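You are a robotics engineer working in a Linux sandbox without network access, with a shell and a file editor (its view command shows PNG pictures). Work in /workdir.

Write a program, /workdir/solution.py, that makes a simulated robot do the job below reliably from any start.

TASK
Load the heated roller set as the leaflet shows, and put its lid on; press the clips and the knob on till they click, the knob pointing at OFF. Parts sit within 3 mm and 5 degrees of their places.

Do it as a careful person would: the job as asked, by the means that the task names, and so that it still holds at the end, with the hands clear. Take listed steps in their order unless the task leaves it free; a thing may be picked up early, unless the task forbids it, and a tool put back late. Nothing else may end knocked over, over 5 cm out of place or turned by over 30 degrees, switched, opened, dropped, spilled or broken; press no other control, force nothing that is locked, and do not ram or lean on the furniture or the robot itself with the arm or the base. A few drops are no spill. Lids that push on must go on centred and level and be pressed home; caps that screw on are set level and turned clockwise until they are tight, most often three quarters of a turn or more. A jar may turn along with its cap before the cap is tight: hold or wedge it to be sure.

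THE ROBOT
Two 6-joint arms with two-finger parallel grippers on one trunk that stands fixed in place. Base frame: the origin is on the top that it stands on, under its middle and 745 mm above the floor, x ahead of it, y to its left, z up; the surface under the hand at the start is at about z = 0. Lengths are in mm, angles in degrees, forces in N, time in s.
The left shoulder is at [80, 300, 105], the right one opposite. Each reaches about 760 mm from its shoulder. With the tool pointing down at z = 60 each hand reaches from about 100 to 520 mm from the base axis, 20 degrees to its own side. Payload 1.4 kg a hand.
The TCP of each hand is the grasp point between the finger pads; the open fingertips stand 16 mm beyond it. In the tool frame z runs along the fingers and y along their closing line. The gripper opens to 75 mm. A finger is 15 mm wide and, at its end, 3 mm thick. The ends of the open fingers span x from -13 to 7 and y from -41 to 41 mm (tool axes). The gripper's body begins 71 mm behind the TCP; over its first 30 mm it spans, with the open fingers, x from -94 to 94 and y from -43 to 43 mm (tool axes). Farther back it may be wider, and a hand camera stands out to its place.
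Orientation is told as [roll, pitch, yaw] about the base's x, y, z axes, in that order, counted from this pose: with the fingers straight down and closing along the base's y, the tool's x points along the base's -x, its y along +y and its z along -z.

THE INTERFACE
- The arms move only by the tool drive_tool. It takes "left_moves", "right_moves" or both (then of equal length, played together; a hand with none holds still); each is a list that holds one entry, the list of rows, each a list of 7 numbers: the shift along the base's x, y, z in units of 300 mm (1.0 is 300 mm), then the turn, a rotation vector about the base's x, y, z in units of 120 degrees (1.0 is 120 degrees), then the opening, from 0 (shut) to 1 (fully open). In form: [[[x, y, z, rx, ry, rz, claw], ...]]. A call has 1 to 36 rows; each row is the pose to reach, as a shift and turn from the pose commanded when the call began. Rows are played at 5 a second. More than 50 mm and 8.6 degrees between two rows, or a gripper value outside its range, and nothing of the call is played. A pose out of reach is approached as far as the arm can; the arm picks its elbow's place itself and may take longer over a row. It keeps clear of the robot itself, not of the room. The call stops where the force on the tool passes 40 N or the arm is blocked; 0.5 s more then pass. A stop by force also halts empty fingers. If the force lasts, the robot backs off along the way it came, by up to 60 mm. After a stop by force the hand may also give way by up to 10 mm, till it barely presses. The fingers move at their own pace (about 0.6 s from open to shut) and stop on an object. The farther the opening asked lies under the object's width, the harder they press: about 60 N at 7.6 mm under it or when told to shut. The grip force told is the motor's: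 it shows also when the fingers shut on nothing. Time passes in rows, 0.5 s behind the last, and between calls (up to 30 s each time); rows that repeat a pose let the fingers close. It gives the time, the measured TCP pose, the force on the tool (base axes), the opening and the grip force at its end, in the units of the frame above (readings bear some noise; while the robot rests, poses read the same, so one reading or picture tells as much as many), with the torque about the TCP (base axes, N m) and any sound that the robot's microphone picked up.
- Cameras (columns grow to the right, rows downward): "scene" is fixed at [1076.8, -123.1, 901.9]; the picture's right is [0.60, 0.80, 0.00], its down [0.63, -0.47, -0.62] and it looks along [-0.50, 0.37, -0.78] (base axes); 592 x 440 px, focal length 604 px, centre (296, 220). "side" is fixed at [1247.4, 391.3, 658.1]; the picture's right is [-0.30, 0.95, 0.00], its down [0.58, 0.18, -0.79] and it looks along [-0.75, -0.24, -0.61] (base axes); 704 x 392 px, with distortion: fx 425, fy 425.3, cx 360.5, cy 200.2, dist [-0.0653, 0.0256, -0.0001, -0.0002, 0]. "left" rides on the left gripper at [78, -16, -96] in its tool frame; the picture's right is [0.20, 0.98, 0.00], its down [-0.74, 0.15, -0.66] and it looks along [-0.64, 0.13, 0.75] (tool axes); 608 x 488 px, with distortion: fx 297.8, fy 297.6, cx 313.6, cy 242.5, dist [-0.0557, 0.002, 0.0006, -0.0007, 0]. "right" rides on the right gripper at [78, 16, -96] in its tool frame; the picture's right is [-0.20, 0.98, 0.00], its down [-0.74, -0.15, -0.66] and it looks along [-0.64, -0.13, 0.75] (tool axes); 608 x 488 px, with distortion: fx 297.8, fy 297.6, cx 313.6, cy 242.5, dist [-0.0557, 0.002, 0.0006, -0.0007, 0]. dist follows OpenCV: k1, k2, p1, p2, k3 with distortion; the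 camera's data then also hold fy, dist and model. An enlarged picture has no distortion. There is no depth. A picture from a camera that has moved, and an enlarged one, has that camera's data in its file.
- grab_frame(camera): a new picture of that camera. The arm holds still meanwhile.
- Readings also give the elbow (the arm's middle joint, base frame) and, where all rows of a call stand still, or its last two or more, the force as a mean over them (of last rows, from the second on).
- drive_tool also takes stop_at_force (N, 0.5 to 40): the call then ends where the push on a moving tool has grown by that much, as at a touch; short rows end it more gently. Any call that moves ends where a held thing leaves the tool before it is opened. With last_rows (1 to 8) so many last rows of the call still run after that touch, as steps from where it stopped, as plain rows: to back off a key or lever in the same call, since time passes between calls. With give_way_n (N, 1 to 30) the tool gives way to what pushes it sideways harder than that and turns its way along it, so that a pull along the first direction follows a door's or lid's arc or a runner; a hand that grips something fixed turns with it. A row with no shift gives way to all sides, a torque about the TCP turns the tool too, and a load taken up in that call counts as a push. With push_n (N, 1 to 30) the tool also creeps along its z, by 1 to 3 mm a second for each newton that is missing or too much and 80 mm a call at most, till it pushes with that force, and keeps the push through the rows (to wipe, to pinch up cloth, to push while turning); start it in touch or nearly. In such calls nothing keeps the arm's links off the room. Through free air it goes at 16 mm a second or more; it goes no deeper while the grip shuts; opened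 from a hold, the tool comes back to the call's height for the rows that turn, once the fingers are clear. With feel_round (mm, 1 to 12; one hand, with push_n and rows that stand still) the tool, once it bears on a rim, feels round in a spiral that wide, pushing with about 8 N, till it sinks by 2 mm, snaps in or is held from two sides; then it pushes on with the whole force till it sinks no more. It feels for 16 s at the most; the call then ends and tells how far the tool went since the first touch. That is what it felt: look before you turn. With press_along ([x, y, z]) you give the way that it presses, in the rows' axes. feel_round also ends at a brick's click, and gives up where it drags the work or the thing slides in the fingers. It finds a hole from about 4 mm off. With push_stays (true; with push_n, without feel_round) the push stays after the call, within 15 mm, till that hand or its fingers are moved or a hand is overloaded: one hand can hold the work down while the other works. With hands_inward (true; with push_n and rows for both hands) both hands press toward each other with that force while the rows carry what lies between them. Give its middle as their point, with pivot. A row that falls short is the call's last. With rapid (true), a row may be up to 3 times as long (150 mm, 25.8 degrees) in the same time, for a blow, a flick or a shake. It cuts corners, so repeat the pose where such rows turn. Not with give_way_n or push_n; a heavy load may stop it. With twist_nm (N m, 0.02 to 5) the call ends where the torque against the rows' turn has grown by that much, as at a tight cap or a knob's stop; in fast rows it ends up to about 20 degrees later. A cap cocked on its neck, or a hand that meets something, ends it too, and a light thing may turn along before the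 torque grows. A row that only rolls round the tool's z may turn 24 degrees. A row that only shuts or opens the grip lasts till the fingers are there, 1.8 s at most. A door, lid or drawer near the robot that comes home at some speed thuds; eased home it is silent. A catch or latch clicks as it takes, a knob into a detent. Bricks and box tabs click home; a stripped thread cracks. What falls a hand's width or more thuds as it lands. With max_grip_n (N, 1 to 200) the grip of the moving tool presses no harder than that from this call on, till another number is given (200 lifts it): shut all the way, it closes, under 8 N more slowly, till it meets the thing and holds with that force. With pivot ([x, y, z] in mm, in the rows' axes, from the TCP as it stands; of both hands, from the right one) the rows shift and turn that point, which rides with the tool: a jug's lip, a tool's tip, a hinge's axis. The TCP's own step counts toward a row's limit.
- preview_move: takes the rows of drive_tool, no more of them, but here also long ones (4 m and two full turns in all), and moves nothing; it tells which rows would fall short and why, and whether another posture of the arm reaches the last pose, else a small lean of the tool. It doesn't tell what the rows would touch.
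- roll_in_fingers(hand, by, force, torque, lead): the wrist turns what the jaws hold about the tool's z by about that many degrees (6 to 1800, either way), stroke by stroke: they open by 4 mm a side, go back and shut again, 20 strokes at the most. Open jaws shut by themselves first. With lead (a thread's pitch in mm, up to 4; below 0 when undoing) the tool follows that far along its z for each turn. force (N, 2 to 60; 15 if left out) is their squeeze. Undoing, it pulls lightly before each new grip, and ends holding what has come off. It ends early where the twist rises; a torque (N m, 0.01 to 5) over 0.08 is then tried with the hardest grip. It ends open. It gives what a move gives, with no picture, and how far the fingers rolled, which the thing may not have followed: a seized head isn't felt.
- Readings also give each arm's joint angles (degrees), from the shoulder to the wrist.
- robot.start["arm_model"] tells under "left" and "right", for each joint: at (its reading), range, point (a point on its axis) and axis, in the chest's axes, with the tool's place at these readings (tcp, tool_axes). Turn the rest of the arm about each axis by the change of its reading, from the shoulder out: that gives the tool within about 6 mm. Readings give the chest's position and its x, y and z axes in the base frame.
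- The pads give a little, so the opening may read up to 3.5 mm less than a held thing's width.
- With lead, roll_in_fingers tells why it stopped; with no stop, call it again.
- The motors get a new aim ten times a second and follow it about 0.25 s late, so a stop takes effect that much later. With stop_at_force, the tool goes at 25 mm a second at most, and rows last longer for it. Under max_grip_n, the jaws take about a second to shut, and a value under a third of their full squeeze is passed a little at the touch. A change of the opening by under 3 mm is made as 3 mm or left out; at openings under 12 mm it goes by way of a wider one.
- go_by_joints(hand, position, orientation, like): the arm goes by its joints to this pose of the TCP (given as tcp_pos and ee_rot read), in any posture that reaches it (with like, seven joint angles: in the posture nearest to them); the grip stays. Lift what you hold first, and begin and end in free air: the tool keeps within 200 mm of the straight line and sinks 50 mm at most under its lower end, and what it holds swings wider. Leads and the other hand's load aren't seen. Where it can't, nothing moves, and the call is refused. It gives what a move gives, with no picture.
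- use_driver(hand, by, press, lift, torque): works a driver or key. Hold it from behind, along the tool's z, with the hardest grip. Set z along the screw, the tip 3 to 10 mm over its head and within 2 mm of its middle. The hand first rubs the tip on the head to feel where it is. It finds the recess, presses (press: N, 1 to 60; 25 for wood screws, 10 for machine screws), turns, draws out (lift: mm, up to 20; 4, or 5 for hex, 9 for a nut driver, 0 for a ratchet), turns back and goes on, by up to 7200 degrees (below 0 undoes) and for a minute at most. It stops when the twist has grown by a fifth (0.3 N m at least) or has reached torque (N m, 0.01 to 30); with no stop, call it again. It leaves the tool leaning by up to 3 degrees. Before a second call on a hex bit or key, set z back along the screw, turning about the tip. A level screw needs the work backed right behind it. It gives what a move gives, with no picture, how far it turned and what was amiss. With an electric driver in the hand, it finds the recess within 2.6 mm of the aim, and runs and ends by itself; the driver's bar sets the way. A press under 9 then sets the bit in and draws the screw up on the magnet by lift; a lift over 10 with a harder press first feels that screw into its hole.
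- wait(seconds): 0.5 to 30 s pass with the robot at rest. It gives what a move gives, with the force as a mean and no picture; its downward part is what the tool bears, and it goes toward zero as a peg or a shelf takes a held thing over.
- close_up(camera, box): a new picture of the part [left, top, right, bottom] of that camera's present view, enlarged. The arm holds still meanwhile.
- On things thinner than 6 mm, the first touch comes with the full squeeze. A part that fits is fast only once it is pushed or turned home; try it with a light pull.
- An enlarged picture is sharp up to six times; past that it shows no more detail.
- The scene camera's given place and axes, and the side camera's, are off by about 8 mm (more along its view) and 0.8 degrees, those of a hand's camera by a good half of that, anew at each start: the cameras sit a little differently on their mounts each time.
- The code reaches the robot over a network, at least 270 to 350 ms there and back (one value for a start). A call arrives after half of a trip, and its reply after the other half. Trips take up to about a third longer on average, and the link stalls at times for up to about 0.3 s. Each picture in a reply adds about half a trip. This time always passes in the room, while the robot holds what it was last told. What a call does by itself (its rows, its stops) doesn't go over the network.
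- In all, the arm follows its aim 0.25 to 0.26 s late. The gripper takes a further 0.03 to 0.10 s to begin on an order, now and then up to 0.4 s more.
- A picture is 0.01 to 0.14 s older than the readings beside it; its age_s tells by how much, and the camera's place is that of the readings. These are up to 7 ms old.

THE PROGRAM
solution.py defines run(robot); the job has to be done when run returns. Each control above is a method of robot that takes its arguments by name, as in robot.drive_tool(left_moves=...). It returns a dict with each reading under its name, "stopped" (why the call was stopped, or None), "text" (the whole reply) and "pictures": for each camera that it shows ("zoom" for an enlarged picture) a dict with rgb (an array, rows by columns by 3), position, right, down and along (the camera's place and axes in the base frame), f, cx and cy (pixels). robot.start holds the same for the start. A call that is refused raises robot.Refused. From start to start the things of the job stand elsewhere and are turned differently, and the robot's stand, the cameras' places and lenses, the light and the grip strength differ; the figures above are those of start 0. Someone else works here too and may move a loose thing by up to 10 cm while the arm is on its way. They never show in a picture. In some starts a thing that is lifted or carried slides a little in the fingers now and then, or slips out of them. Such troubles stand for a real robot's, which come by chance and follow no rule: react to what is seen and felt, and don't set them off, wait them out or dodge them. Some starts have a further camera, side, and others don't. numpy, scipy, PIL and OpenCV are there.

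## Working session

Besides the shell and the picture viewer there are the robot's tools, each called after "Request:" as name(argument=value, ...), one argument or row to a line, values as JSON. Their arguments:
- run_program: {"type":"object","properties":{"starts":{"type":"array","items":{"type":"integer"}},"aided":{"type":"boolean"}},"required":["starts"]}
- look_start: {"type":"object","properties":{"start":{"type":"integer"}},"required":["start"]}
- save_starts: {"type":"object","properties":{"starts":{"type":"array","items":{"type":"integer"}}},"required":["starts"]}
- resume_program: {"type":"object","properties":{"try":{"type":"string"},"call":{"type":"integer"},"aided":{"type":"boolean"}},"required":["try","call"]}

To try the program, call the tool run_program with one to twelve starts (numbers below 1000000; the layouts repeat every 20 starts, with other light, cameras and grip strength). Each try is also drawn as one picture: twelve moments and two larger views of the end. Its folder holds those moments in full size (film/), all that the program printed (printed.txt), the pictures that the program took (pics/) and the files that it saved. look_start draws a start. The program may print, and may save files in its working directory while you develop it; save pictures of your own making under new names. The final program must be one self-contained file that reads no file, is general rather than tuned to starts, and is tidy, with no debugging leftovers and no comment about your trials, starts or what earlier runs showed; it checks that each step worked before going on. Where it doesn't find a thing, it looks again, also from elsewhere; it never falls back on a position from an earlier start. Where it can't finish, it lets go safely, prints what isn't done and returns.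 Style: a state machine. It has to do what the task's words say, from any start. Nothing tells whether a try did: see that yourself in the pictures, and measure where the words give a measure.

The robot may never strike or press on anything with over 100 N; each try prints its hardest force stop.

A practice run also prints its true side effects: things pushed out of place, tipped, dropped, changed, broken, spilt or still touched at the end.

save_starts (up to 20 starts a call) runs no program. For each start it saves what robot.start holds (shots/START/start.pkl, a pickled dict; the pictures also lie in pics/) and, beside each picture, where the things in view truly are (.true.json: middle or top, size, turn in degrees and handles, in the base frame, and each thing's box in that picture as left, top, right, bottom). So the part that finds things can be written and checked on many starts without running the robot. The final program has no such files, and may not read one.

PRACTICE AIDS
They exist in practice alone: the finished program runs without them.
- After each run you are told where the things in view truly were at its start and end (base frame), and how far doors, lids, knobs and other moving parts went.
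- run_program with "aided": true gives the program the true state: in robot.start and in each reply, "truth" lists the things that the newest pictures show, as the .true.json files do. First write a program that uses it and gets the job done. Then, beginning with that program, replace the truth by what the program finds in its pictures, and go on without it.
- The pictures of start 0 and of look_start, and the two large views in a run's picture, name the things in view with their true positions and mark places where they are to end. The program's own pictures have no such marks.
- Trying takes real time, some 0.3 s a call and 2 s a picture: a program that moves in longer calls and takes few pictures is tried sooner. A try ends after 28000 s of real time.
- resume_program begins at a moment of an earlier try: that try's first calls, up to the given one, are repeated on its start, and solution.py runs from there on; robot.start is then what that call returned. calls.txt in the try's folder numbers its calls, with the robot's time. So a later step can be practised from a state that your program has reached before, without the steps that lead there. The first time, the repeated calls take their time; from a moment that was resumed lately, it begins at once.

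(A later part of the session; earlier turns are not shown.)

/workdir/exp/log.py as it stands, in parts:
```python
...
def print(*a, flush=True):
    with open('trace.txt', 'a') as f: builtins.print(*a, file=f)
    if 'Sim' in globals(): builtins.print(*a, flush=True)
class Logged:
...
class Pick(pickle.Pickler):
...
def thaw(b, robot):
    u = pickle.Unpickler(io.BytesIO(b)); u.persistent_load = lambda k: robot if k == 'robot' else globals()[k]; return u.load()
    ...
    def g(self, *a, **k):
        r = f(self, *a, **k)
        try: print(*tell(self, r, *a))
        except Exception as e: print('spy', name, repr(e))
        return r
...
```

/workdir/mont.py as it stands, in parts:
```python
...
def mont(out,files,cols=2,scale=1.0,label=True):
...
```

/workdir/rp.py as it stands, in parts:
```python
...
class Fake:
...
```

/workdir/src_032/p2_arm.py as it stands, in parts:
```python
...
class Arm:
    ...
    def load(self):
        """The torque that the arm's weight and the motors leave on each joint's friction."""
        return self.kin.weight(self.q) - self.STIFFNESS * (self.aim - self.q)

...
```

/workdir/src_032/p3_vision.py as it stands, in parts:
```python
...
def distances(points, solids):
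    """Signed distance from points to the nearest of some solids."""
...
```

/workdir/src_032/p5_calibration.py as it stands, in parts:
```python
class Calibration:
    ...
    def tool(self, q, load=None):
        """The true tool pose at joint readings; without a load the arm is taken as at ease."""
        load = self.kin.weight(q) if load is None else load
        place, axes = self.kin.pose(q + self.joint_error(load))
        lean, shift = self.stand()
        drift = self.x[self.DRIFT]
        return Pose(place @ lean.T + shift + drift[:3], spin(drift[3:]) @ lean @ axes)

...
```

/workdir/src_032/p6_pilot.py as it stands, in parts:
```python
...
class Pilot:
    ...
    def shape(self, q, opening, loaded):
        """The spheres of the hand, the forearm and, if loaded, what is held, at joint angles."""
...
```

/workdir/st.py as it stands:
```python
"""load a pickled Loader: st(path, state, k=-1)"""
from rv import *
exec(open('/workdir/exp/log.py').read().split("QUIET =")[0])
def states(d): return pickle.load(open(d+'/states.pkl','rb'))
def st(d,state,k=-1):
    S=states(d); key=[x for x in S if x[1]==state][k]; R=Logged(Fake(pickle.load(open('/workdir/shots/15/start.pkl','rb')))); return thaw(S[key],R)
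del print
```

```bash
cd /workdir; cat fin.py | head -30; timeout 300 python3 fin.py 032 2>&1 | cut -c1-230; for s in 85 87; do grep -B3 -A3 STOPPED runs/032_start$s/trace.txt | cut -c1-190; done
```

```text
import pickle,sys,glob,numpy as np
def wrap(d,p=360): return (d+p/2)%p-p/2
for d in sorted(glob.glob('runs/%s_*'%sys.argv[1])):
    L=pickle.load(open(d+'/log.pkl','rb')); T=[l['truth'] for l in L if l.get('truth')][-1]
    H=[t for t in T if 'heater' in t['name']][0]; a=np.radians(H['yaw']-180); R=np.array([[np.cos(a),-np.sin(a)],[np.sin(a),np.cos(a)]])
    loc=lambda t:np.r_[(np.array(t['centre'][:2])-H['centre'][:2])@R,t['centre'][2]]
    seats={'large':[(-40+52*i,-52,82) for i in range(4)],'medium':[(-40+52*i,0,82) for i in range(4)],'small':[(-40+52*i,52,82) for i in range(4)],'clip':[(-118,y,69) for y in (-72,-38,-4,30)],'knob':[(-118,72,61)],'lid':[(38,0,99)]}
    out=[]
    for k,S in seats.items():
        ts=[t for t in T if k in t['name'] and 'heater' not in t['name']]
        if not ts: out.append(k+' none'); continue
        e=[min((loc(t)-s for s in np.array(S)),key=np.linalg.norm) for t in ts]
        out.append('%s n%d xy%.1f z%.1f t%.0f'%(k,len(ts),max(np.linalg.norm(x[:2]) for x in e),max(abs(x[2]) for x in e),max(t['tilt'] for t in ts))+(' yaw%.0f'%max(abs(wrap(t['yaw']-H['yaw'],180)) for t in ts) if k in('clip','knob','lid') else ''))
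    print(d[9:],'|'.join(out))
start80 large n4 xy1.0 z0.0 t0|medium n4 xy1.0 z0.0 t0|small n4 xy1.3 z0.0 t0|clip n2 xy1.1 z0.0 t0 yaw1|knob none|lid n1 xy1.1 z0.0 t0 yaw0
start82 large n4 xy1.4 z0.0 t0|medium n4 xy1.4 z0.0 t0|small n4 xy1.0 z0.0 t0|clip n2 xy0.0 z0.0 t0 yaw0|knob none|lid n1 xy1.4 z0.0 t0 yaw0
start84 large n4 xy0.5 z0.0 t0|medium n4 xy1.2 z0.0 t0|small n4 xy1.0 z0.0 t0|clip n2 xy1.2 z0.0 t0 yaw0|knob none|lid n1 xy1.3 z0.0 t0 yaw0
start85 large n4 xy1.0 z0.0 t0|medium n4 xy1.1 z0.0 t0|small n4 xy1.3 z0.0 t0|clip n2 xy1.1 z0.0 t0 yaw1|knob none|lid n1 xy1.2 z0.0 t0 yaw0
start87 large n4 xy1.0 z0.0 t0|medium n4 xy1.0 z0.0 t0|small n4 xy1.0 z0.0 t0|clip n2 xy0.0 z0.0 t0 yaw0|knob none|lid n1 xy1.4 z0.0 t0 yaw0
start90 large n4 xy1.1 z0.0 t0|medium n4 xy1.1 z0.0 t0|small n4 xy1.0 z0.0 t0|clip n2 xy0.5 z0.0 t0 yaw1|knob none|lid n1 xy1.9 z0.0 t0 yaw0
start91 large n4 xy2.3 z0.0 t0|medium n4 xy1.0 z0.0 t0|small n4 xy1.0 z0.0 t0|clip n2 xy1.1 z0.0 t0 yaw0|knob none|lid n1 xy1.7 z0.0 t0 yaw1
start92 large n4 xy1.4 z0.0 t0|medium n4 xy1.4 z0.0 t0|small n4 xy1.4 z0.0 t0|clip n2 xy0.5 z0.0 t0 yaw0|knob none|lid n1 xy0.7 z0.0 t0 yaw1
start93 large n4 xy1.0 z0.0 t0|medium n4 xy1.0 z0.0 t0|small n4 xy1.0 z0.0 t0|clip n2 xy0.0 z0.0 t0 yaw1|knob none|lid n1 xy1.0 z0.0 t0 yaw0
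start94 large n4 xy1.0 z0.0 t0|medium n4 xy1.0 z0.0 t0|small n4 xy0.0 z0.0 t0|clip n2 xy0.0 z0.0 t0 yaw1|knob none|lid n1 xy1.4 z0.0 t0 yaw0
start96 large n4 xy1.0 z0.0 t0|medium n4 xy1.0 z0.0 t0|small n4 xy1.0 z0.0 t0|clip n2 xy0.0 z0.0 t0 yaw1|knob none|lid n1 xy1.0 z0.0 t0 yaw0
start99 large n4 xy1.0 z0.0 t0|medium n4 xy0.0 z0.0 t0|small n4 xy0.0 z0.0 t0|clip n2 xy0.0 z0.0 t0 yaw1|knob none|lid n1 xy1.0 z0.0 t0 yaw0
[38 88s] grasp
[40 93s] carry
[40 93s] hook
STOPPED 41 stopped in row 7 (left hand): the held thing left the tool; the commanded pose is now the measured one
hook: the arm was stopped: stopped in row 7 (left hand): the held thing left the tool; the commanded pose is now the measured one
[41 96s] recover
[43 99s] search
--
    fit clip [418.5  29.8  49.8] 0.86 0.82 moved [-0.5 -0.1 -1.4]
seated clip True [-0.5 -0.2 -1.4] [-0.3  0.5  1.1]
    settled 0.8
STOPPED 355 stopped in row 5 (left hand): the arm was blocked; the commanded pose is now the measured one
SOUND 355 snap
pushed [ 2.2 -2.1  4.8] [-0.1  1.  -0.2] True
[356 719s] release
--
  look #527   at [258.8 148.5 105.7] lean 49 heading -86
    settled 0.9
[528 1052s] grasp
STOPPED 530 stopped in row 7 (left hand): the held thing left the tool; the commanded pose is now the measured one
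grasp: the arm was stopped: stopped in row 7 (left hand): the held thing left the tool; the commanded pose is now the measured one
[530 1055s] recover
[532 1059s] search
  look #140 due seen at [589.  124.7 176. ] lean 52 heading -22
    fit medium roller [589.  123.8 123.4] 1.00 0.70 moved [ 0.1 -0.6  0.2]
[140 303s] align
STOPPED 141 stopped in row 5 (left hand): the force on the tool passed its limit at 40 N (the readings are from after the stop); the commanded pose is now the measured one
align: the arm was stopped: stopped in row 5 (left hand): the force on the tool passed its limit at 40 N (the readings are from after the stop); the commanded pose is now the measured one
[141 305s] recover
[142 308s] carry
  look #146 due seen at [588.6 127.1 177.2] lean 51 heading -22
    fit medium roller [588.2 127.1 124.8] 1.00 0.70 moved [-0.1  0.   0.3]
[146 313s] align
STOPPED 147 stopped in row 5 (left hand): the force on the tool passed its limit at 40 N (the readings are from after the stop); the commanded pose is now the measured one
align: the arm was stopped: stopped in row 5 (left hand): the force on the tool passed its limit at 40 N (the readings are from after the stop); the commanded pose is now the measured one
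[147 315s] recover
[148 318s] carry
```

```bash
cd /workdir && grep -n -A32 '^\[140 303s\] align' runs/032_start87/trace.txt | cut -c1-150; cat > k33.py <<'EOF'
from st import *
np.set_printoptions(precision=1,suppress=True,linewidth=200,sign=' ')
run,k0,st,a,b=sys.argv[1].split(':'); a=int(a); b=int(b)
L=pickle.load(open(f'runs/{run}/log.pkl','rb')); S=states('runs/'+run)
ld=thaw(S[int(k0),st],Logged(Fake(pickle.load(open('/workdir/shots/15/start.pkl','rb')))))
cal=ld.pilot.calibration; kin=ld.pilot.kin; H=ld.heater
for i in range(a,b+1):
    l=L[i]
    if 'left_joint angles' not in l: continue
    q=np.array(l['left_joint angles'])[kin.USED]; h=cal.tool(q)
    mid,rad,w=ld.pilot.shape(q[None],l['left_gripper_width'],True)
    best=[]
    for t in [ld.pilot.bench,ld.pilot.leaflet]+ld.things:
        if t.carrier is ld.hand: continue
        d=t.distances(mid[0])-rad; best.append((round(d.min(),1),getattr(t,'name',type(t).__name__),int(d.argmin())))
    print(i,l['call'][:5],h.place,q,'F',l['left_contact_force'],l['left_moment'],'w',l['left_gripper_width'],sorted(best)[:2])
    if l.get('stopped'): print(np.array(l['args']['left_moves'][0])*[300,300,300,120,120,120,75]); print(l['text'][:400])
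EOF
timeout 200 python3 k33.py 032_start87:140:align:138:156 | cut -c1-260
```

```text
134:[140 303s] align
135-STOPPED 141 stopped in row 5 (left hand): the force on the tool passed its limit at 40 N (the readings are from after the stop); the commanded pos
136-align: the arm was stopped: stopped in row 5 (left hand): the force on the tool passed its limit at 40 N (the readings are from after the stop); t
137-[141 305s] recover
138-[142 308s] carry
139-  look #146 due seen at [588.6 127.1 177.2] lean 51 heading -22
140-    fit medium roller [588.2 127.1 124.8] 1.00 0.70 moved [-0.1  0.   0.3]
141-[146 313s] align
142-STOPPED 147 stopped in row 5 (left hand): the force on the tool passed its limit at 40 N (the readings are from after the stop); the commanded pos
143-align: the arm was stopped: stopped in row 5 (left hand): the force on the tool passed its limit at 40 N (the readings are from after the stop); t
144-[147 315s] recover
145-[148 318s] carry
146-  look #152 due seen at [588.1 126.1 173.5] lean 51 heading -22
147-    fit medium roller [587.  126.1 121.5] 1.00 0.70 moved [-0.2  0.1  0.3]
148-[152 323s] align
149-  look #154  seen at [646.6 104.1 173.8] lean 53 heading -22
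150-    fit medium roller [647.3 103.6 122. ] 1.00 0.70 moved [ 0.1 -0.1  0.3]
151-    settled 0.8
152-[157 332s] insert
153-    settled 10.1
154-inserted align [-7.5  2.4 68.7]
155-[160 339s] align
156-  look #162 due seen at [645.8 103.4 160.6] lean 51 heading -22
157-    fit medium roller [645.4 103.4 108.9] 1.00 0.70 moved [0.4 0.  0.1]
158-    settled 1.3
159-[169 354s] insert
160-    settled 0.8
161-inserted release [-1.8  0.4 10. ]
162-[171 359s] release
163-[173 362s] verify
164-  look #174 due seen at [646.4 102.3 155.6] lean 50 heading -22
165-    fit medium roller [646.4 102.4  51.3] 1.00 0.95 moved [-0.9  0.6  0.1]
166-seated medium roller True [-1.   0.6  0.1] [ 0.2 -0.7  0. ]
138 drive [ 260.9  249.    88.7] [-15.5 -15.9 132.1  64.2  40.6 -96.4] F [-0.4, 0.4, 0.1] [0.0, 0.02, 0.01] w 25.7 [(27.0, 'Thing', 253), (36.2, 'small roller', 71)]
139 drive [ 589.3  124.3  175.8] [17.3 28.5 69.2 25.4 88.3 -3.2] F [4.3, -0.2, 0.6] [-0.05, -0.04, 0.06] w 25.7 [(28.4, 'Heater', 214), (43.6, 'large roller', 214)]
141 drive [ 644.6  106.3  149.2] [17.5 47.5 42.8 34.3 88.7 -3.4] F [14.3, -5.3, 5.3] [0.01, 0.17, -0.02] w 25.7 [(1.6, 'Heater', 267), (25.8, 'large roller', 215)]
[[  1.3  -3.1 -12.9   1.6   1.5  -0.1   0. ]
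 [ 33.1 -15.6 -28.9   2.8   3.9  -0.1   0. ]
 [ 50.1 -22.6 -35.9   2.9   3.6  -0.2   0. ]
 [ 57.6 -25.8 -37.8   2.7   2.9  -0.2   0. ]
 [ 55.9 -25.2   5.6   0.9  -2.4  -0.1   0. ]
 [ 55.9 -25.2   5.6   0.9  -2.4  -0.1   0. ]
 [ 55.9 -25.2   5.6   0.9  -2.4  -0.1   0. ]
 [ 58.2 -22.4 -15.1   0.5   0.4   0.    0. ]]
time: 305.4
left_tcp_pos: [663.2, 108.6, 169.8]
left_ee_rot: [3.7, -55.4, -23.5]
left_contact_force: [14.3, -5.3, 5.3]
left_moment: [0.01, 0.17, -0.02]
left_gripper_width: 25.7
left_finger_force: 53.2
left_joint angles: [17.5, 47.5, 0.0, 42.8, 34.3, 88.7, -3.4]
left_elbow: [264.9, 235.0, 284.1]
right_tcp_pos: [399.8, -293.6, 122.5]
right_ee_rot: [1.0, 0.3, -0.4]
right_contact_force: [0.6, -0.1, -0
142 drive [ 640.6  107.8  199.9] [17.5 43.1 42.2 34.1 88.8 -3.5] F [3.5, -1.6, 0.8] [-0.02, 0.01, -0.02] w 25.7 [(43.3, 'large roller', 214), (52.0, 'Heater', 251)]
143 drive [ 639.   108.3  204.5] [17.5 43.1 41.1 35.2 88.8 -3.5] F [12.7, -3.4, 5.4] [0.01, 0.14, -0.07] w 25.7 [(47.3, 'large roller', 214), (56.7, 'Heater', 251)]
144 go_by [ 638.4  108.5  200. ] [17.5 43.  42.  34.9 88.8 -3.5] F [-3.3, 0.7, -2.1] [0.0, -0.04, 0.04] w 25.7 [(43.9, 'large roller', 214), (52.3, 'Heater', 251)]
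145 drive [ 588.6  126.8  176.7] [17.2 28.8 68.1 26.9 88.5 -4. ] F [-3.5, 0.5, -1.8] [-0.01, 0.03, 0.0] w 25.7 [(29.4, 'Heater', 214), (47.0, 'large roller', 214)]
147 drive [ 645.8  106.6  150.4] [17.5 48.3 41.  35.4 88.9 -3.6] F [13.6, -4.0, 5.5] [0.06, 0.15, -0.01] w 25.7 [(2.8, 'Heater', 249), (26.4, 'large roller', 215)]
[[ -1.2  -2.3 -12.    0.7   1.8   0.7   0. ]
 [ 31.2 -16.6 -28.4   1.3   4.    0.8   0. ]
 [ 48.1 -24.3 -35.9   1.1   3.7   0.7   0. ]
 [ 55.5 -27.6 -38.1   0.9   3.1   0.7   0. ]
 [ 54.  -27.    4.9  -0.9  -2.2   0.7   0. ]
 [ 54.  -27.    4.9  -0.9  -2.2   0.7   0. ]
 [ 54.  -27.    4.9  -0.9  -2.2   0.7   0. ]
 [ 56.5 -23.  -15.6   0.    0.2   0.    0. ]]
time: 315.4
left_tcp_pos: [664.5, 108.7, 170.6]
left_ee_rot: [4.2, -55.2, -23.9]
left_contact_force: [13.6, -4.0, 5.5]
left_moment: [0.06, 0.15, -0.01]
left_gripper_width: 25.7
left_finger_force: 53.1
left_joint angles: [17.5, 48.3, 0.0, 41.0, 35.4, 88.9, -3.6]
left_elbow: [267.1, 235.1, 280.9]
right_tcp_pos: [399.8, -293.6, 122.5]
right_ee_rot: [1.0, 0.3, -0.4]
right_contact_force: [0.3, -0.7, 0.
148 drive [ 639.1  110.2  188.5] [17.4 44.2 41.5 35.8 89.  -3.7] F [12.6, -3.7, 5.1] [0.03, 0.14, -0.01] w 25.7 [(37.2, 'large roller', 214), (41.0, 'Heater', 249)]
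149 drive [ 638.2  110.4  189.9] [17.4 44.  41.5 36.  89.  -3.7] F [6.0, -2.5, 1.0] [-0.01, 0.04, 0.0] w 25.7 [(38.4, 'large roller', 214), (42.4, 'Heater', 249)]
150 go_by [ 638.1  110.2  190.6] [17.4 43.9 41.6 35.9 88.9 -3.7] F [-4.0, 1.8, -1.3] [-0.02, -0.05, 0.0] w 25.7 [(38.5, 'large roller', 214), (43.1, 'Heater', 249)]
151 drive [ 588.   125.3  172.4] [17.3 29.2 68.1 27.1 88.4 -3.6] F [-4.0, 0.9, -3.9] [-0.05, -0.03, 0.02] w 25.7 [(25.1, 'Heater', 242), (44.7, 'large roller', 214)]
153 drive [ 648.3  101.4  173.2] [17.9 48.3 37.4 36.3 89.  -3.4] F [-12.2, 4.3, -4.3] [-0.03, -0.11, -0.01] w 25.7 [(22.1, 'large roller', 214), (25.3, 'Heater', 253)]
155 drive [ 648.8   99.7  149.9] [17.9 51.7 34.6 38.8 88.5 -3.3] F [-1.1, 0.0, -1.4] [-0.04, -0.04, -0.02] w 25.7 [(2.4, 'Heater', 269), (19.3, 'large roller', 214)]
156 drive [ 648.   101.   164.1] [17.8 50.9 33.5 39.5 88.5 -3.3] F [-7.3, 2.4, -2.6] [0.01, -0.09, 0.01] w 25.7 [(16.4, 'Heater', 269), (20.4, 'large roller', 214)]
```

```bash
cd /workdir && ls runs/032_start80/ runs/032_start80/film; ls runs/032_start80/pics/*.png | wc -l; ls runs/032_start80/pics/*.png | sort -V | tail -22 | tr '\n' ' '; grep -n -E 'seated knob|SOUND|pushed' runs/032_start80/trace.txt | tail -8 | cut -c1-120; cat mont.py; grep -h 'seated knob' runs/032_*/trace.txt
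```

```text
runs/032_start80/:
calls.txt
film
film.png
log.pkl
pics
printed.txt
solution.py
states.pkl
trace.txt

runs/032_start80/film:
00_0s.png
01_49s.png
02_79s.png
03_128s.png
04_188s.png
05_269s.png
06_334s.png
07_466s.png
08_648s.png
09_844s.png
10_938s.png
11_1066s.png
146
runs/032_start80/pics/492_zoom.png runs/032_start80/pics/494_zoom.png runs/032_start80/pics/496_zoom.png runs/032_start80/pics/502_zoom.png runs/032_start80/pics/503_zoom.png runs/032_start80/pics/505_zoom.png runs/032_start80/pics/506_zoom.png runs/032_start80/pics/516_zoom.png runs/032_start80/pics/517_zoom.png runs/032_start80/pics/519_zoom.png runs/032_start80/pics/521_zoom.png runs/032_start80/pics/540_zoom.png runs/032_start80/pics/542_zoom.png runs/032_start80/pics/544_zoom.png runs/032_start80/pics/557_zoom.png runs/032_start80/pics/559_zoom.png runs/032_start80/pics/561_zoom.png runs/032_start80/pics/567_zoom.png runs/032_start80/pics/570_zoom.png runs/032_start80/pics/572_zoom.png runs/032_start80/pics/580_zoom.png runs/032_start80/pics/582_zoom.png 365:pushed [-2.9  2.2  0.2] [0.1 0.9 0.1] True
393:SOUND 401 snap
394:pushed [-2.7  1.2 -0.4] [ 0.1 -0.  -0.5] True
425:SOUND 439 snap
426:pushed [0.5 0.8 0.1] [ 2.2  1.1 -0.1] True
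447:SOUND 462 snap
448:pushed [ 1.  -0.3 -1.1] [ 0.3  0.3 -0.8] True
454:seated knob True [-0.5  0.5  0.1] [1.  0.  1.1]
import sys,cv2,numpy as np
def mont(out,files,cols=2,scale=1.0,label=True):
    ims=[cv2.imread(f) if isinstance(f,str) else f for f in files]
    if scale!=1: ims=[cv2.resize(i,None,fx=scale,fy=scale,interpolation=cv2.INTER_AREA if scale<1 else cv2.INTER_CUBIC) for i in ims]
    h=max(i.shape[0] for i in ims);w=max(i.shape[1] for i in ims)
    rows=(len(ims)+cols-1)//cols
    M=np.zeros((rows*h,cols*w,3),np.uint8)
    for k,i in enumerate(ims):
        r,c=divmod(k,cols); M[r*h:r*h+i.shape[0],c*w:c*w+i.shape[1]]=i
        if label and isinstance(files[k],str): cv2.putText(M,files[k].split('/')[-1][:-4],(c*w+4,r*h+14),0,0.5,(0,255,255),1)
    cv2.imwrite(out,M)
if __name__=='__main__':
    mont(sys.argv[1],sys.argv[4:],int(sys.argv[2]),float(sys.argv[3]))
seated knob True [-0.5  0.5  0.1] [1.  0.  1.1]
seated knob True [-0.2  0.5  0.2] [1.3 0.2 0.7]
seated knob True [-0.7  0.5  0.1] [0.8 0.1 1.3]
seated knob True [-0.4  0.6  0.1] [ 0.9 -0.   0.5]
seated knob True [-0.9  0.9  0.6] [1.1 0.2 0.7]
seated knob True [-0.7  0.8  0.4] [1.  0.2 0.4]
seated knob True [-0.4  0.7  0.1] [1.1 0.1 0.3]
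seated knob True [-0.9  0.7  0.3] [0.9 0.3 1.4]
seated knob True [-0.6  0.8  0.3] [0.8 0.5 0.8]
seated knob True [-0.6  0.5  0.4] [0.8 0.2 1.4]
seated knob True [-0.3  0.2  0. ] [0.9 0.1 1.2]
seated knob True [-0.5  0.6  0.3] [0.9 0.2 0.7]
```

```bash
cd /workdir && cat src/p4_things.py | sed -n '1,275p;338,400p'
```

```text
MAT = 9.0


class Pose:
    """A place and axes, or a batch of them."""

    def __init__(self, place=0 * Z, axes=np.eye(3)):
        self.place, self.axes = np.array(place, float), np.array(axes, float)

    def local(self, points):
        return (points - self.place) @ self.axes

    def world(self, points):
        return self.place + (self.axes @ np.asarray(points, float)[..., None])[..., 0]

    def __matmul__(self, other):
        return Pose(self.world(other.place), self.axes @ other.axes)

    def __add__(self, shift):
        return Pose(self.place + shift, self.axes)

    def __getitem__(self, index):
        return Pose(self.place[index], self.axes[index])

    def inverse(self):
        return Pose(-self.place @ self.axes, self.axes.T)

    def move_to(self, pose):
        self.place, self.axes = pose.place.copy(), pose.axes.copy()


class Thing(Pose):
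    """A rigid thing: its pose, its solids and the edges by which it is seen."""

    colour = None

    def __init__(self, solids):
        super().__init__()
        self.solids = np.array(solids)
        self.carrier = self.hold = None

    def edges(self, eye):
        """The edges seen from an eye, all in the thing's own axes."""
        raise NotImplementedError

    def attach(self, carrier):
        """From now on the thing moves with the carrier, or with nothing."""
        self.carrier, self.hold = carrier, carrier and carrier.inverse() @ self

    def world_edges(self, view):
        edges = self.edges(self.local(view.place))
        edges[:, :9] = (edges[:, :9].reshape(-1, 3, 3) @ self.axes.T).reshape(-1, 9)
        edges[:, :3] += self.place
        return edges

    def seen_edges(self, view, things):
        edges = self.world_edges(view)
        return edges[self.in_sight(edges[:, :3], view, things)]

    def in_sight(self, points, view, things):
        seen = view.shows(points)
        for other in things:
            if other is not self and other.colour != TINT and seen.any():
                seen[seen] = ~shaded(other.local(points[seen]), other.local(view.place),
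                                     other.solids, 0.8)
        return seen

    def distances(self, points):
        return distances(self.local(points), self.solids)

    @cached_property
    def bounds(self):
        """The lowest and the highest corner of a box round the solids."""
        middles, halves = self.solids[:, :3], self.solids[:, 3:6]
        return np.array([(middles - halves).min(0), (middles + halves).max(0)])

    @cached_property
    def skin(self):
        """Points spread over the solids' surfaces."""
        points = []
        for solid in self.solids:
            counts = np.clip(solid[3:6] // 6 + 2, 3, 9).astype(int)
            grid = np.array(list(product(*(np.linspace(-1, 1, count) for count in counts))))
            grid = grid[abs(grid).max(1) == 1]
            if solid[6]:
                grid[:, :2] /= np.maximum(norm(grid[:, :2]), 1)[:, None]
            points.append(solid[:3] + grid * solid[3:6])
        return np.vstack(points)


class Heater(Thing):
    """Its origin is on the table under its middle; x runs from the rail to the far posts."""

    DECK, POST_TOP = 51.2, 96.0
    POSTS = np.array([[[-40 + 52 * i, 52 * (size - 1), 51.2] for i in range(4)]
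                      for size in range(3)])
    POST_RADII, RING_RADII = (8, 6.5, 5), (19.9, 17, 13.9)
    SLOTS = np.array([[-118, y, 51.2] for y in (-72, -38, -4, 30)])
    SPINDLE, LID_SEAT = np.array([-118, 72, 52.5]), np.array([38, 0, 51.2])

    def __init__(self):
        super().__init__(
            [box((-155, 155), (-95, 95), (MAT, 51)), cylinder(*self.SPINDLE[:2], 3, (51, 64)),
             box((-120.5, -115.5), (-89, 47), (51, 69))]
            + [box((-126, -110), (y - 3.5, y + 3.5), (51, 72)) for y in range(-89, 48, 34)]
            + [box((x - 1, x + 1), (-86, 86), (51, 57.5)) for x in (-73, 149)]
            + [box((-74, 150), (y - 1, y + 1), (51, 57.5)) for y in (-85.3, 85.3)]
            + [cylinder(x, y, self.POST_RADII[size], (51, self.POST_TOP - 1))
               for size in range(3) for x, y, _ in self.POSTS[size]])

    def edges(self, eye):
        edges = [rim(self.SPINDLE, 8, 16, DARK, eye, 1),
                 rim(self.SPINDLE - 1.3 * Z, 8, 16, DARK, eye, -1)]
        for size, row in enumerate(self.POSTS):
            radius = self.POST_RADII[size]
            for post in row:
                edges += [circle(post, self.RING_RADII[size], 24, size),
                          flanks(post + 8 * Z, radius, 33, 4, ANY, eye)]
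        edges = np.vstack(edges)
        near = norm(eye - edges[:, :3]) < min(450, 5 * (eye[2] - self.DECK))
        return edges[near & ~shaded(edges[:, :3], eye, self.solids, -0.5)]


class Part(Thing):
    """A loose thing that goes on the heater; its origin is the middle of its foot.

    SYMMETRY: the turn that leaves it alike. FLATS: the turn from one flat to the next, if any.
    TWIST: how far it may turn in the fingers.
    GRASP, LEANS, SPINS: where the TCP takes it, and from which ways.
    HOVER, ENTRY: the heights over its seat at which it is clear, and meets what guides it.
    STOPS: the heights between those two at which the way down is checked.
    DEPTHS: the heights over its seat between which it is taken down to be let go.
    ENGAGED: the height under which its seat keeps it upright.
    RELEASE: how far the fingers then open. LEVER: the mm that a degree of turn counts for.
    GIVE: how far the fingers may shut under its width. stance: how it is looked for.
    """

    colour, weight, stance = DARK, 0.0, Pose()
    SYMMETRY, FLATS, TWIST, LEVER, GIVE, CLICKS = 360, None, 0.8, 0.35, 9, False
    RANGE, CELL, TURN_STEP, STOPS = 420, 4, 30, ()
    RESTING = np.array([5, 5, 1, 0.4, 0.4, 10])

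    @property
    def middle(self):
        return self.world(self.bounds.mean(0))

    @property
    def clear_level(self):
        """The height at which the hand is clear of it."""
        return self.place[2] + self.bounds[1, 2] + 13

    @property
    def held_badly(self):
        """Whether it has slid down to the fingertips."""
        return self.hold.inverse().place[2] > self.GRASP[2] + 10

    def grasps(self):
        """Tool poses in the part's axes, by lean and spin, with their spins and drawbacks."""
        leans, spins = np.meshgrid(self.LEANS, self.SPINS, indexing="ij")
        drawbacks = 0.35 * abs(leans) + 2 * abs(wrap(spins, self.FLATS or 1))
        return Pose(turn(2, spins) @ self.GRASP, hand_axes(spins, leans)), spins, drawbacks

    def squeeze(self, hand):
        """The hand has shut on the part, which centres it and turns its flats to the pads."""
        self.attach(hand)
        if self.FLATS:
            skew = wrap(bearing(self.hold.axes[1]) - 90, self.FLATS)
            self.hold.axes = self.hold.axes @ turn(2, skew)
        self.hold.place[1] -= self.hold.world(self.GRASP[2] * Z)[1]

    def stands_out(self, edges, view, things):
        """Which edges are in sight and not seen against a part of the same colour."""
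        seen = self.in_sight(edges[:, :3], view, things)
        beyond = edges[:, :3] + 2 * (edges[:, :3] - view.place)
        for other in things:
            if other is not self and other.colour == self.colour:
                seen &= ~shaded(other.local(edges[:, :3]), other.local(beyond), other.solids, 1.5)
        return seen

    def fit(self, views, things, spread=None, frame=np.eye(3), reach=5.0):
        """Moves the part to where its edges show in some views, if they do.

        The spread tells how far it may be off along and about the frame's axes.
        Gives the share of the edges in sight that fit, and how well it is in sight.
        """
        before, middle = self + 0, self.middle
        basis = np.kron(np.eye(2), frame) * (self.RESTING if spread is None else spread)
        state, fitting, in_sight = np.zeros(6), 0, 0
        for share in (1, 0.5, 0.25, 0):
            sightings, fitting, in_sight = [], 0, 0
            for view in views:
                edges = self.world_edges(view)
                seen = self.stands_out(edges, view, things)
                limit = max(share * reach * view.focal / max(norm(middle - view.place), 40), 2.5)
                sightings.append(Sighting(view, self, edges[seen], limit))
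                in_sight += seen.sum() / np.clip(len(edges), 30, 60)
            sought = sum(sighting.sought for sighting in sightings)
            if sought < 12 or sum(len(sighting.points) for sighting in sightings) < 8:
                break
            for _ in range(3):
                miss, twists, weights = map(np.concatenate, zip(
                    *(sighting.misses(middle) for sighting in sightings)))
                rows = twists @ basis
                state = np.linalg.solve(np.eye(6) + rows.T * weights @ rows,
                                        rows.T * weights @ (rows @ state - miss))
                shift, swing = np.split(basis @ state, 2)
                self.place = middle + shift + spin(swing) @ (before.place - middle)
                self.axes = spin(swing) @ before.axes
            fitting = (abs(miss) < 0.7 + 0.4 * norm(twists[:, :3])).sum() / sought
        if fitting < 0.55 or state @ state > 25:
            self.move_to(before)
            return min(fitting, 0.5), in_sight
        return fitting, in_sight

    def hunt(self, view, middle, half, cell, step):
        """Sets the part on its best-showing pose in a square of places; gives its score."""
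        span = np.arange(-half, half + 0.01, cell)
        shifts = np.array(list(product(span, span, [0])))
        swings = wrap(np.arange(0, self.SYMMETRY, step), self.SYMMETRY)
        best = (-1, None)
        for heading in bearing(self.axes[:, 1]) - 90 + swings:
            self.move_to(Pose(middle, turn(2, heading)) @ self.stance)
            scores = view.votes(self.world_edges(view), shifts, 0.8 * cell)
            if scores.max() > best[0]:
                best = (scores.max(), self + shifts[scores.argmax()])
        self.move_to(best[1])
        return best[0]

    def refine(self, view):
        """Hunts more finely, close to where the part is."""
        cell, middle = 0.375 * self.CELL, (self @ self.stance.inverse()).place
        return self.hunt(view, middle, 3 * cell, cell, min(self.TURN_STEP, 30) / 2.5)


class Roller(Part):
    SYMMETRY, HEIGHT, CLEAR = 10, 62.0, 20.5
    GRASP, LEANS, SPINS = np.array([0, 0, 52]), [*range(20, 73, 4), 90, -90], range(0, 360, 10)
    HOVER, ENTRY, ENGAGED, DEPTHS, RELEASE = 54, 45, 35, (16, 30), 10

    def __init__(self, size):
        self.colour, self.radius = size, 16.5 - 3 * size
        self.width = 2 * self.radius
        self.name = ("large", "medium", "small")[size] + " roller"
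        self.on_its_side = Pose([-self.HEIGHT / 2, 0, self.radius], turn(1, 90))
        super().__init__([cylinder(0, 0, self.radius, (0, self.HEIGHT))])

    def grasps(self):
        """A roller that lies is taken less deeply, so that the fingertips clear the mat."""
        poses, spins, drawbacks = super().grasps()
        if abs(self.axes[2, 2]) < 0.5:
            poses = poses + (self.CLEAR - self.radius) * self.axes[2]
        return poses, spins, drawbacks

    def squeeze(self, hand):
        """The pads also lay its axis in their plane."""
        axis, closing, gripped = self.axes[:, 2], hand.axes[:, 1], self.world(self.GRASP)
        self.axes = spin(np.degrees(axis @ closing) * np.cross(closing, axis)) @ self.axes
        self.place = gripped - self.axes @ self.GRASP
        super().squeeze(hand)

    def edges(self, eye):
        """Seen at a glancing angle the top loses its colour, and its whole rim shows."""
        top, slant = self.HEIGHT * Z, (eye[2] - self.HEIGHT) / norm(eye[:2])
        edges = [circle(top, self.radius, 24, ANY) if 0.02 < slant < 0.35
                 else rim(top, self.radius, 24, self.colour, eye, 1),
                 flanks(9 * Z, self.radius - 1.2, 42, 9, self.colour, eye)]
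        if not isinstance(self.carrier, Heater):
            edges.append(rim(0 * Z, self.radius, 24, self.colour, eye, -1))
        if slant > 0.35:
            edges.append(circle(top, 3.1, 8, BRIGHT))
        return np.vstack(edges)


        sights = edges[:, :3] + 1.5 * across - eye
        shares = 1 + np.arange(-40, 41, 1.5) / norm(sights)[:, None]
        x, y, z = np.moveaxis(eye + shares[..., None] * sights[:, None], -1, 0)
        inside = self.SECTION[tuple(np.int32(np.clip([4 * z + 128, 4 * x + 200], 0, 399)))]
        return edges[~(inside * (abs(y) < 12)).any(1)]


class Knob(Part):
    """Its pointer lies along x."""

    name, width = "knob", 26.5
    HEIGHT, RADIUS, TWIST, CLICKS, TURN_STEP = 17.1, 13.6, 4, True, 360
    GRASP, LEANS, SPINS = np.array([-2, 0, 20]), (12, 16), range(0, 360, 10)
    HOVER, ENTRY, ENGAGED, DEPTHS, RELEASE = 21, 11.5, 8.5, (1, 1), 8
    PRESS = Pose([-2, 0, 20], hand_axes(0, 13))

    def __init__(self):
        super().__init__([cylinder(0, 0, self.RADIUS, (0, self.HEIGHT))])

    def edges(self, eye):
        top = self.HEIGHT * Z
        return np.vstack(
            [rim(top, self.RADIUS - 0.6, 28, DARK, eye, 1),
             rim(0 * Z, self.RADIUS - 0.35, 28, DARK, eye, -1),
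             flanks(Z, self.RADIUS, self.HEIGHT - 2, 4, DARK, eye),
             segment(top + [1.3, -1, 0], top + [1.3, 1, 0], -X, 2, BRIGHT)]
            + [segment(top + [2, 1.3 * side, 0], top + [12, 1.3 * side, 0], side * Y, 8, BRIGHT)
               for side in (-1, 1)])


class Lid(Part):
    """A clear box, long along x, with a handle of a stem and a head on its top."""

    name, width, colour, weight = "lid", 26.5, TINT, 1.5
    SYMMETRY, TWIST, LEVER, CELL, TURN_STEP = 180, 1.5, 1.6, 8, 6
    GRASP, LEANS, SPINS = np.array([0, 0, 94]), range(36, 61, 4), range(0, 360, 5)
    HOVER, STOPS, ENTRY, DEPTHS, RELEASE = 76, (48, 17), 7.5, (-2, -2), 16
    TOP, NECK, HEAD, RANGE, RESTING = 72.0, 92.0, 96.0, 560, np.array([6, 6, 2, 0.7, 0.7, 4])
    PARKING = np.array([241, 124, MAT])
    BODY_SHAPE = rounded((97.4, 71.7), [(0, 9.4), (65.8, 9.4), (70.9, 8.2), (72.1, 4.5)])
    HEAD_SHAPE = rounded((0, 0), [(87.8, 11), (90.8, 13.6), (95.2, 13.6), (95.8, 11)])

    def __init__(self):
        super().__init__([box((-107, 107), (-81, 81), (0, self.TOP)),
                          cylinder(0, 0, 11, (self.TOP, 90)), cylinder(0, 0, 14, (90, self.HEAD))])

    @cached_property
    def skin(self):
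        """The box is open below."""
        points = super().skin
        return points[(abs(points) > [100, 75, 70]).any(1)]

    def edges(self, eye):
        head = outline(self.HEAD_SHAPE, 2.5, TINT, eye)
        pieces = [outline(self.BODY_SHAPE, 8, TINT, eye), head[head[:, 8] > -0.5],
                  flanks((self.TOP + 3) * Z, 10.6, 11, 6, TINT, eye)]
        hiding = self.solids[1:], self.solids[:1], self.solids[::2]
        return np.vstack([edges[~shaded(edges[:, :3], eye, solids, 0.3)]
                          for edges, solids in zip(pieces, hiding)])
```

```bash
cd /workdir && cat runs/032_start80/pics/582_zoom.json | cut -c1-500; echo; cat > ends.py <<'EOF'
import sys,glob,json,re,cv2,numpy as np
from mont import mont
ks,ls=[],[]
for d in sorted(glob.glob('runs/%s_*'%sys.argv[1]),key=lambda d:int(d.split('start')[1])):
    js=sorted(glob.glob(d+'/pics/*_zoom.json'),key=lambda f:int(re.findall(r'(\d+)_zoom',f)[0]))
    fs=[json.load(open(j)) for j in js]; key=[k for k in fs[0] if k.startswith('f')][0]; f=np.array([x[key] for x in fs])
    k=np.flatnonzero(f>1.3*f.min())[-1]
    for out,i in ((ks,k),(ls,-1)):
        im=cv2.imread(js[i][:-4]+'png'); im=cv2.resize(im,(400,320),interpolation=cv2.INTER_AREA)
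        cv2.putText(im,d.split('_')[1],(4,16),0,0.6,(0,255,255),2); out.append(im)
mont('/tmp/knobs.png',ks,4,0.8); mont('/tmp/lids.png',ls,4,1.0)
EOF
python3 ends.py 032
```

```text
{"position": [346.4, 90.7, 288.4], "right": [0.0735, 0.9919, -0.1037], "down": [0.2833, 0.079, 0.9558], "along": [0.9562, -0.0996, -0.2752], "f": 262.7, "cx": 313.9, "cy": 242.3, "age_s": 0.041}
```

View /tmp/knobs.png

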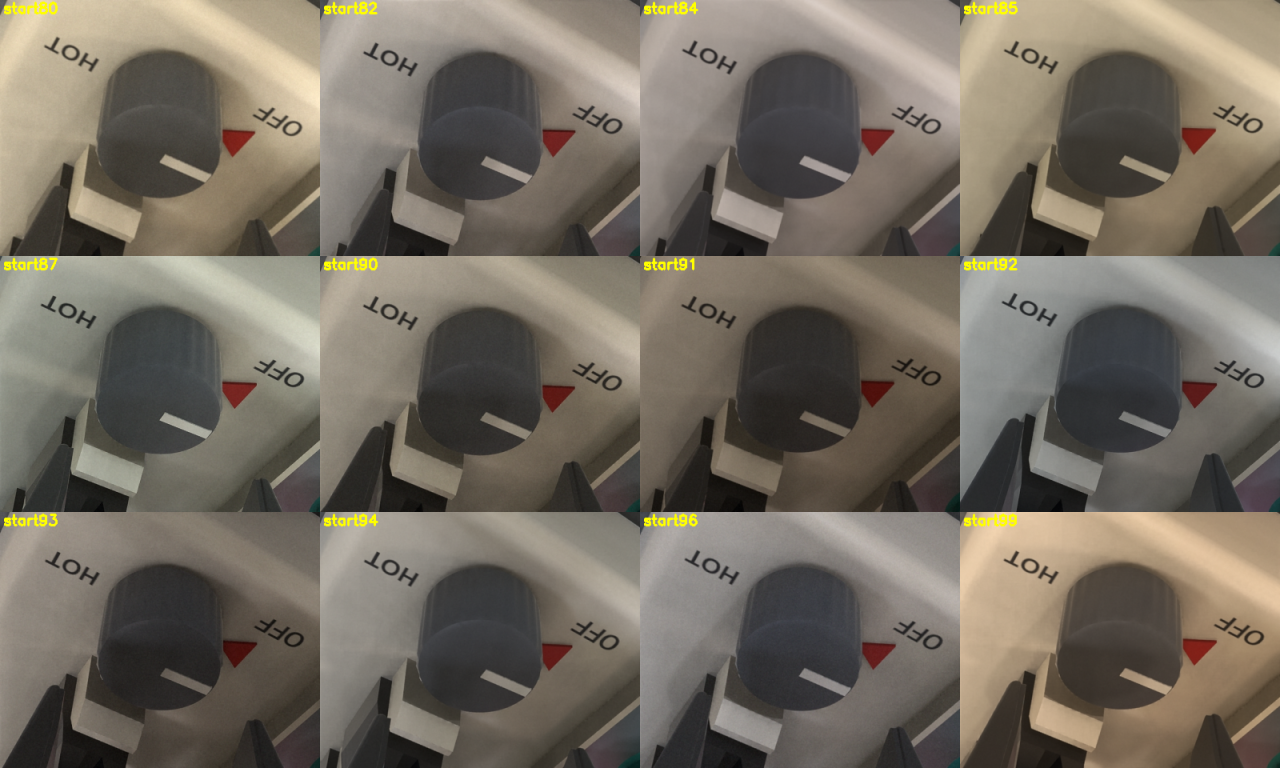

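```bash
cd /workdir && cat > knobang.py <<'EOF'
# angle between the knob's line and the way from the knob's axis to the red mark, from the program's last close picture
import sys,glob,json,re,cv2,numpy as np
for d in sorted(glob.glob('runs/%s_*'%sys.argv[1]),key=lambda d:int(d.split('start')[1])):
    js=sorted(glob.glob(d+'/pics/*_zoom.json'),key=lambda f:int(re.findall(r'(\d+)_zoom',f)[0]))
    cs=[json.load(open(j)) for j in js]; f=np.array([c['f'] for c in cs]); k=np.flatnonzero(f>1.3*f.min())[-1]; c=cs[k]
    im=cv2.GaussianBlur(cv2.imread(js[k][:-4]+'png'),(0,0),1.2).astype(float); B,G,R=im.transpose(2,0,1)
    def on(mask,z):
        v,u=np.nonzero(mask); r=np.outer((u+.5-c['cx'])/c['f'],c['right'])+np.outer((v+.5-c['cy'])/c['f'],c['down'])+c['along']
        return (c['position']+r*((z-c['position'][2])/r[:,2])[:,None])[:,:2]
    def biggest(m):
        n,l,s,_=cv2.connectedComponentsWithStats(m.astype(np.uint8)); return l==1+s[1:,4].argmax()
    red=biggest((R>2.2*G)&(R>40)); g=im.mean(2); h,w=g.shape
    dark=biggest(cv2.morphologyEx(((B>0.9*R*np.median(B)/np.median(R)*1.12)&(g<0.8*np.median(g))).astype(np.uint8),cv2.MORPH_OPEN,np.ones((15,15))))
    hull=cv2.fillConvexPoly(np.zeros((h,w),np.uint8),cv2.convexHull(cv2.findNonZero(dark.astype(np.uint8))),1)
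    line=biggest((cv2.erode(hull,np.ones((9,9)))>0)&(g>1.45*np.median(g[dark])))
    P=on(line,69.6); T=on(red,51.2); ax=np.linalg.svd(P-P.mean(0))[2][0]
    tri=cv2.minEnclosingTriangle(np.float32(T[:,None]-T.mean(0)))[1][:,0]; ax*=np.sign(ax@(T.mean(0)-P.mean(0)))
    tip=tri[(tri@ax).argmin()]; base=np.delete(tri,(tri@ax).argmin(),0); b=base[0]-base[1]; n=np.array([b[1],-b[0]]); n*=np.sign(n@ax)
    a=lambda v:np.degrees(np.arctan2(v[1],v[0])); centre=P.mean(0)-6.5*ax
    print(d[9:],'line-to-mark %.1f  line-to-normal of its base %.1f'%(a(ax)-a(T.mean(0)-centre),a(ax)-a(n)))
EOF
python3 knobang.py 032
```

```text
start80 line-to-mark 2.9  line-to-normal of its base -0.5
start82 line-to-mark 3.3  line-to-normal of its base 1.2
start84 line-to-mark 2.7  line-to-normal of its base 1.2
start85 line-to-mark 3.0  line-to-normal of its base 3.8
start87 line-to-mark -2.1  line-to-normal of its base -1.1
start90 line-to-mark -0.1  line-to-normal of its base 3.6
start91 line-to-mark 2.3  line-to-normal of its base 4.3
start92 line-to-mark 2.9  line-to-normal of its base 5.6
start93 line-to-mark 1.9  line-to-normal of its base 1.9
start94 line-to-mark 1.5  line-to-normal of its base 6.3
start96 line-to-mark 2.4  line-to-normal of its base 5.2
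start99 line-to-mark 0.2  line-to-normal of its base 1.9
```

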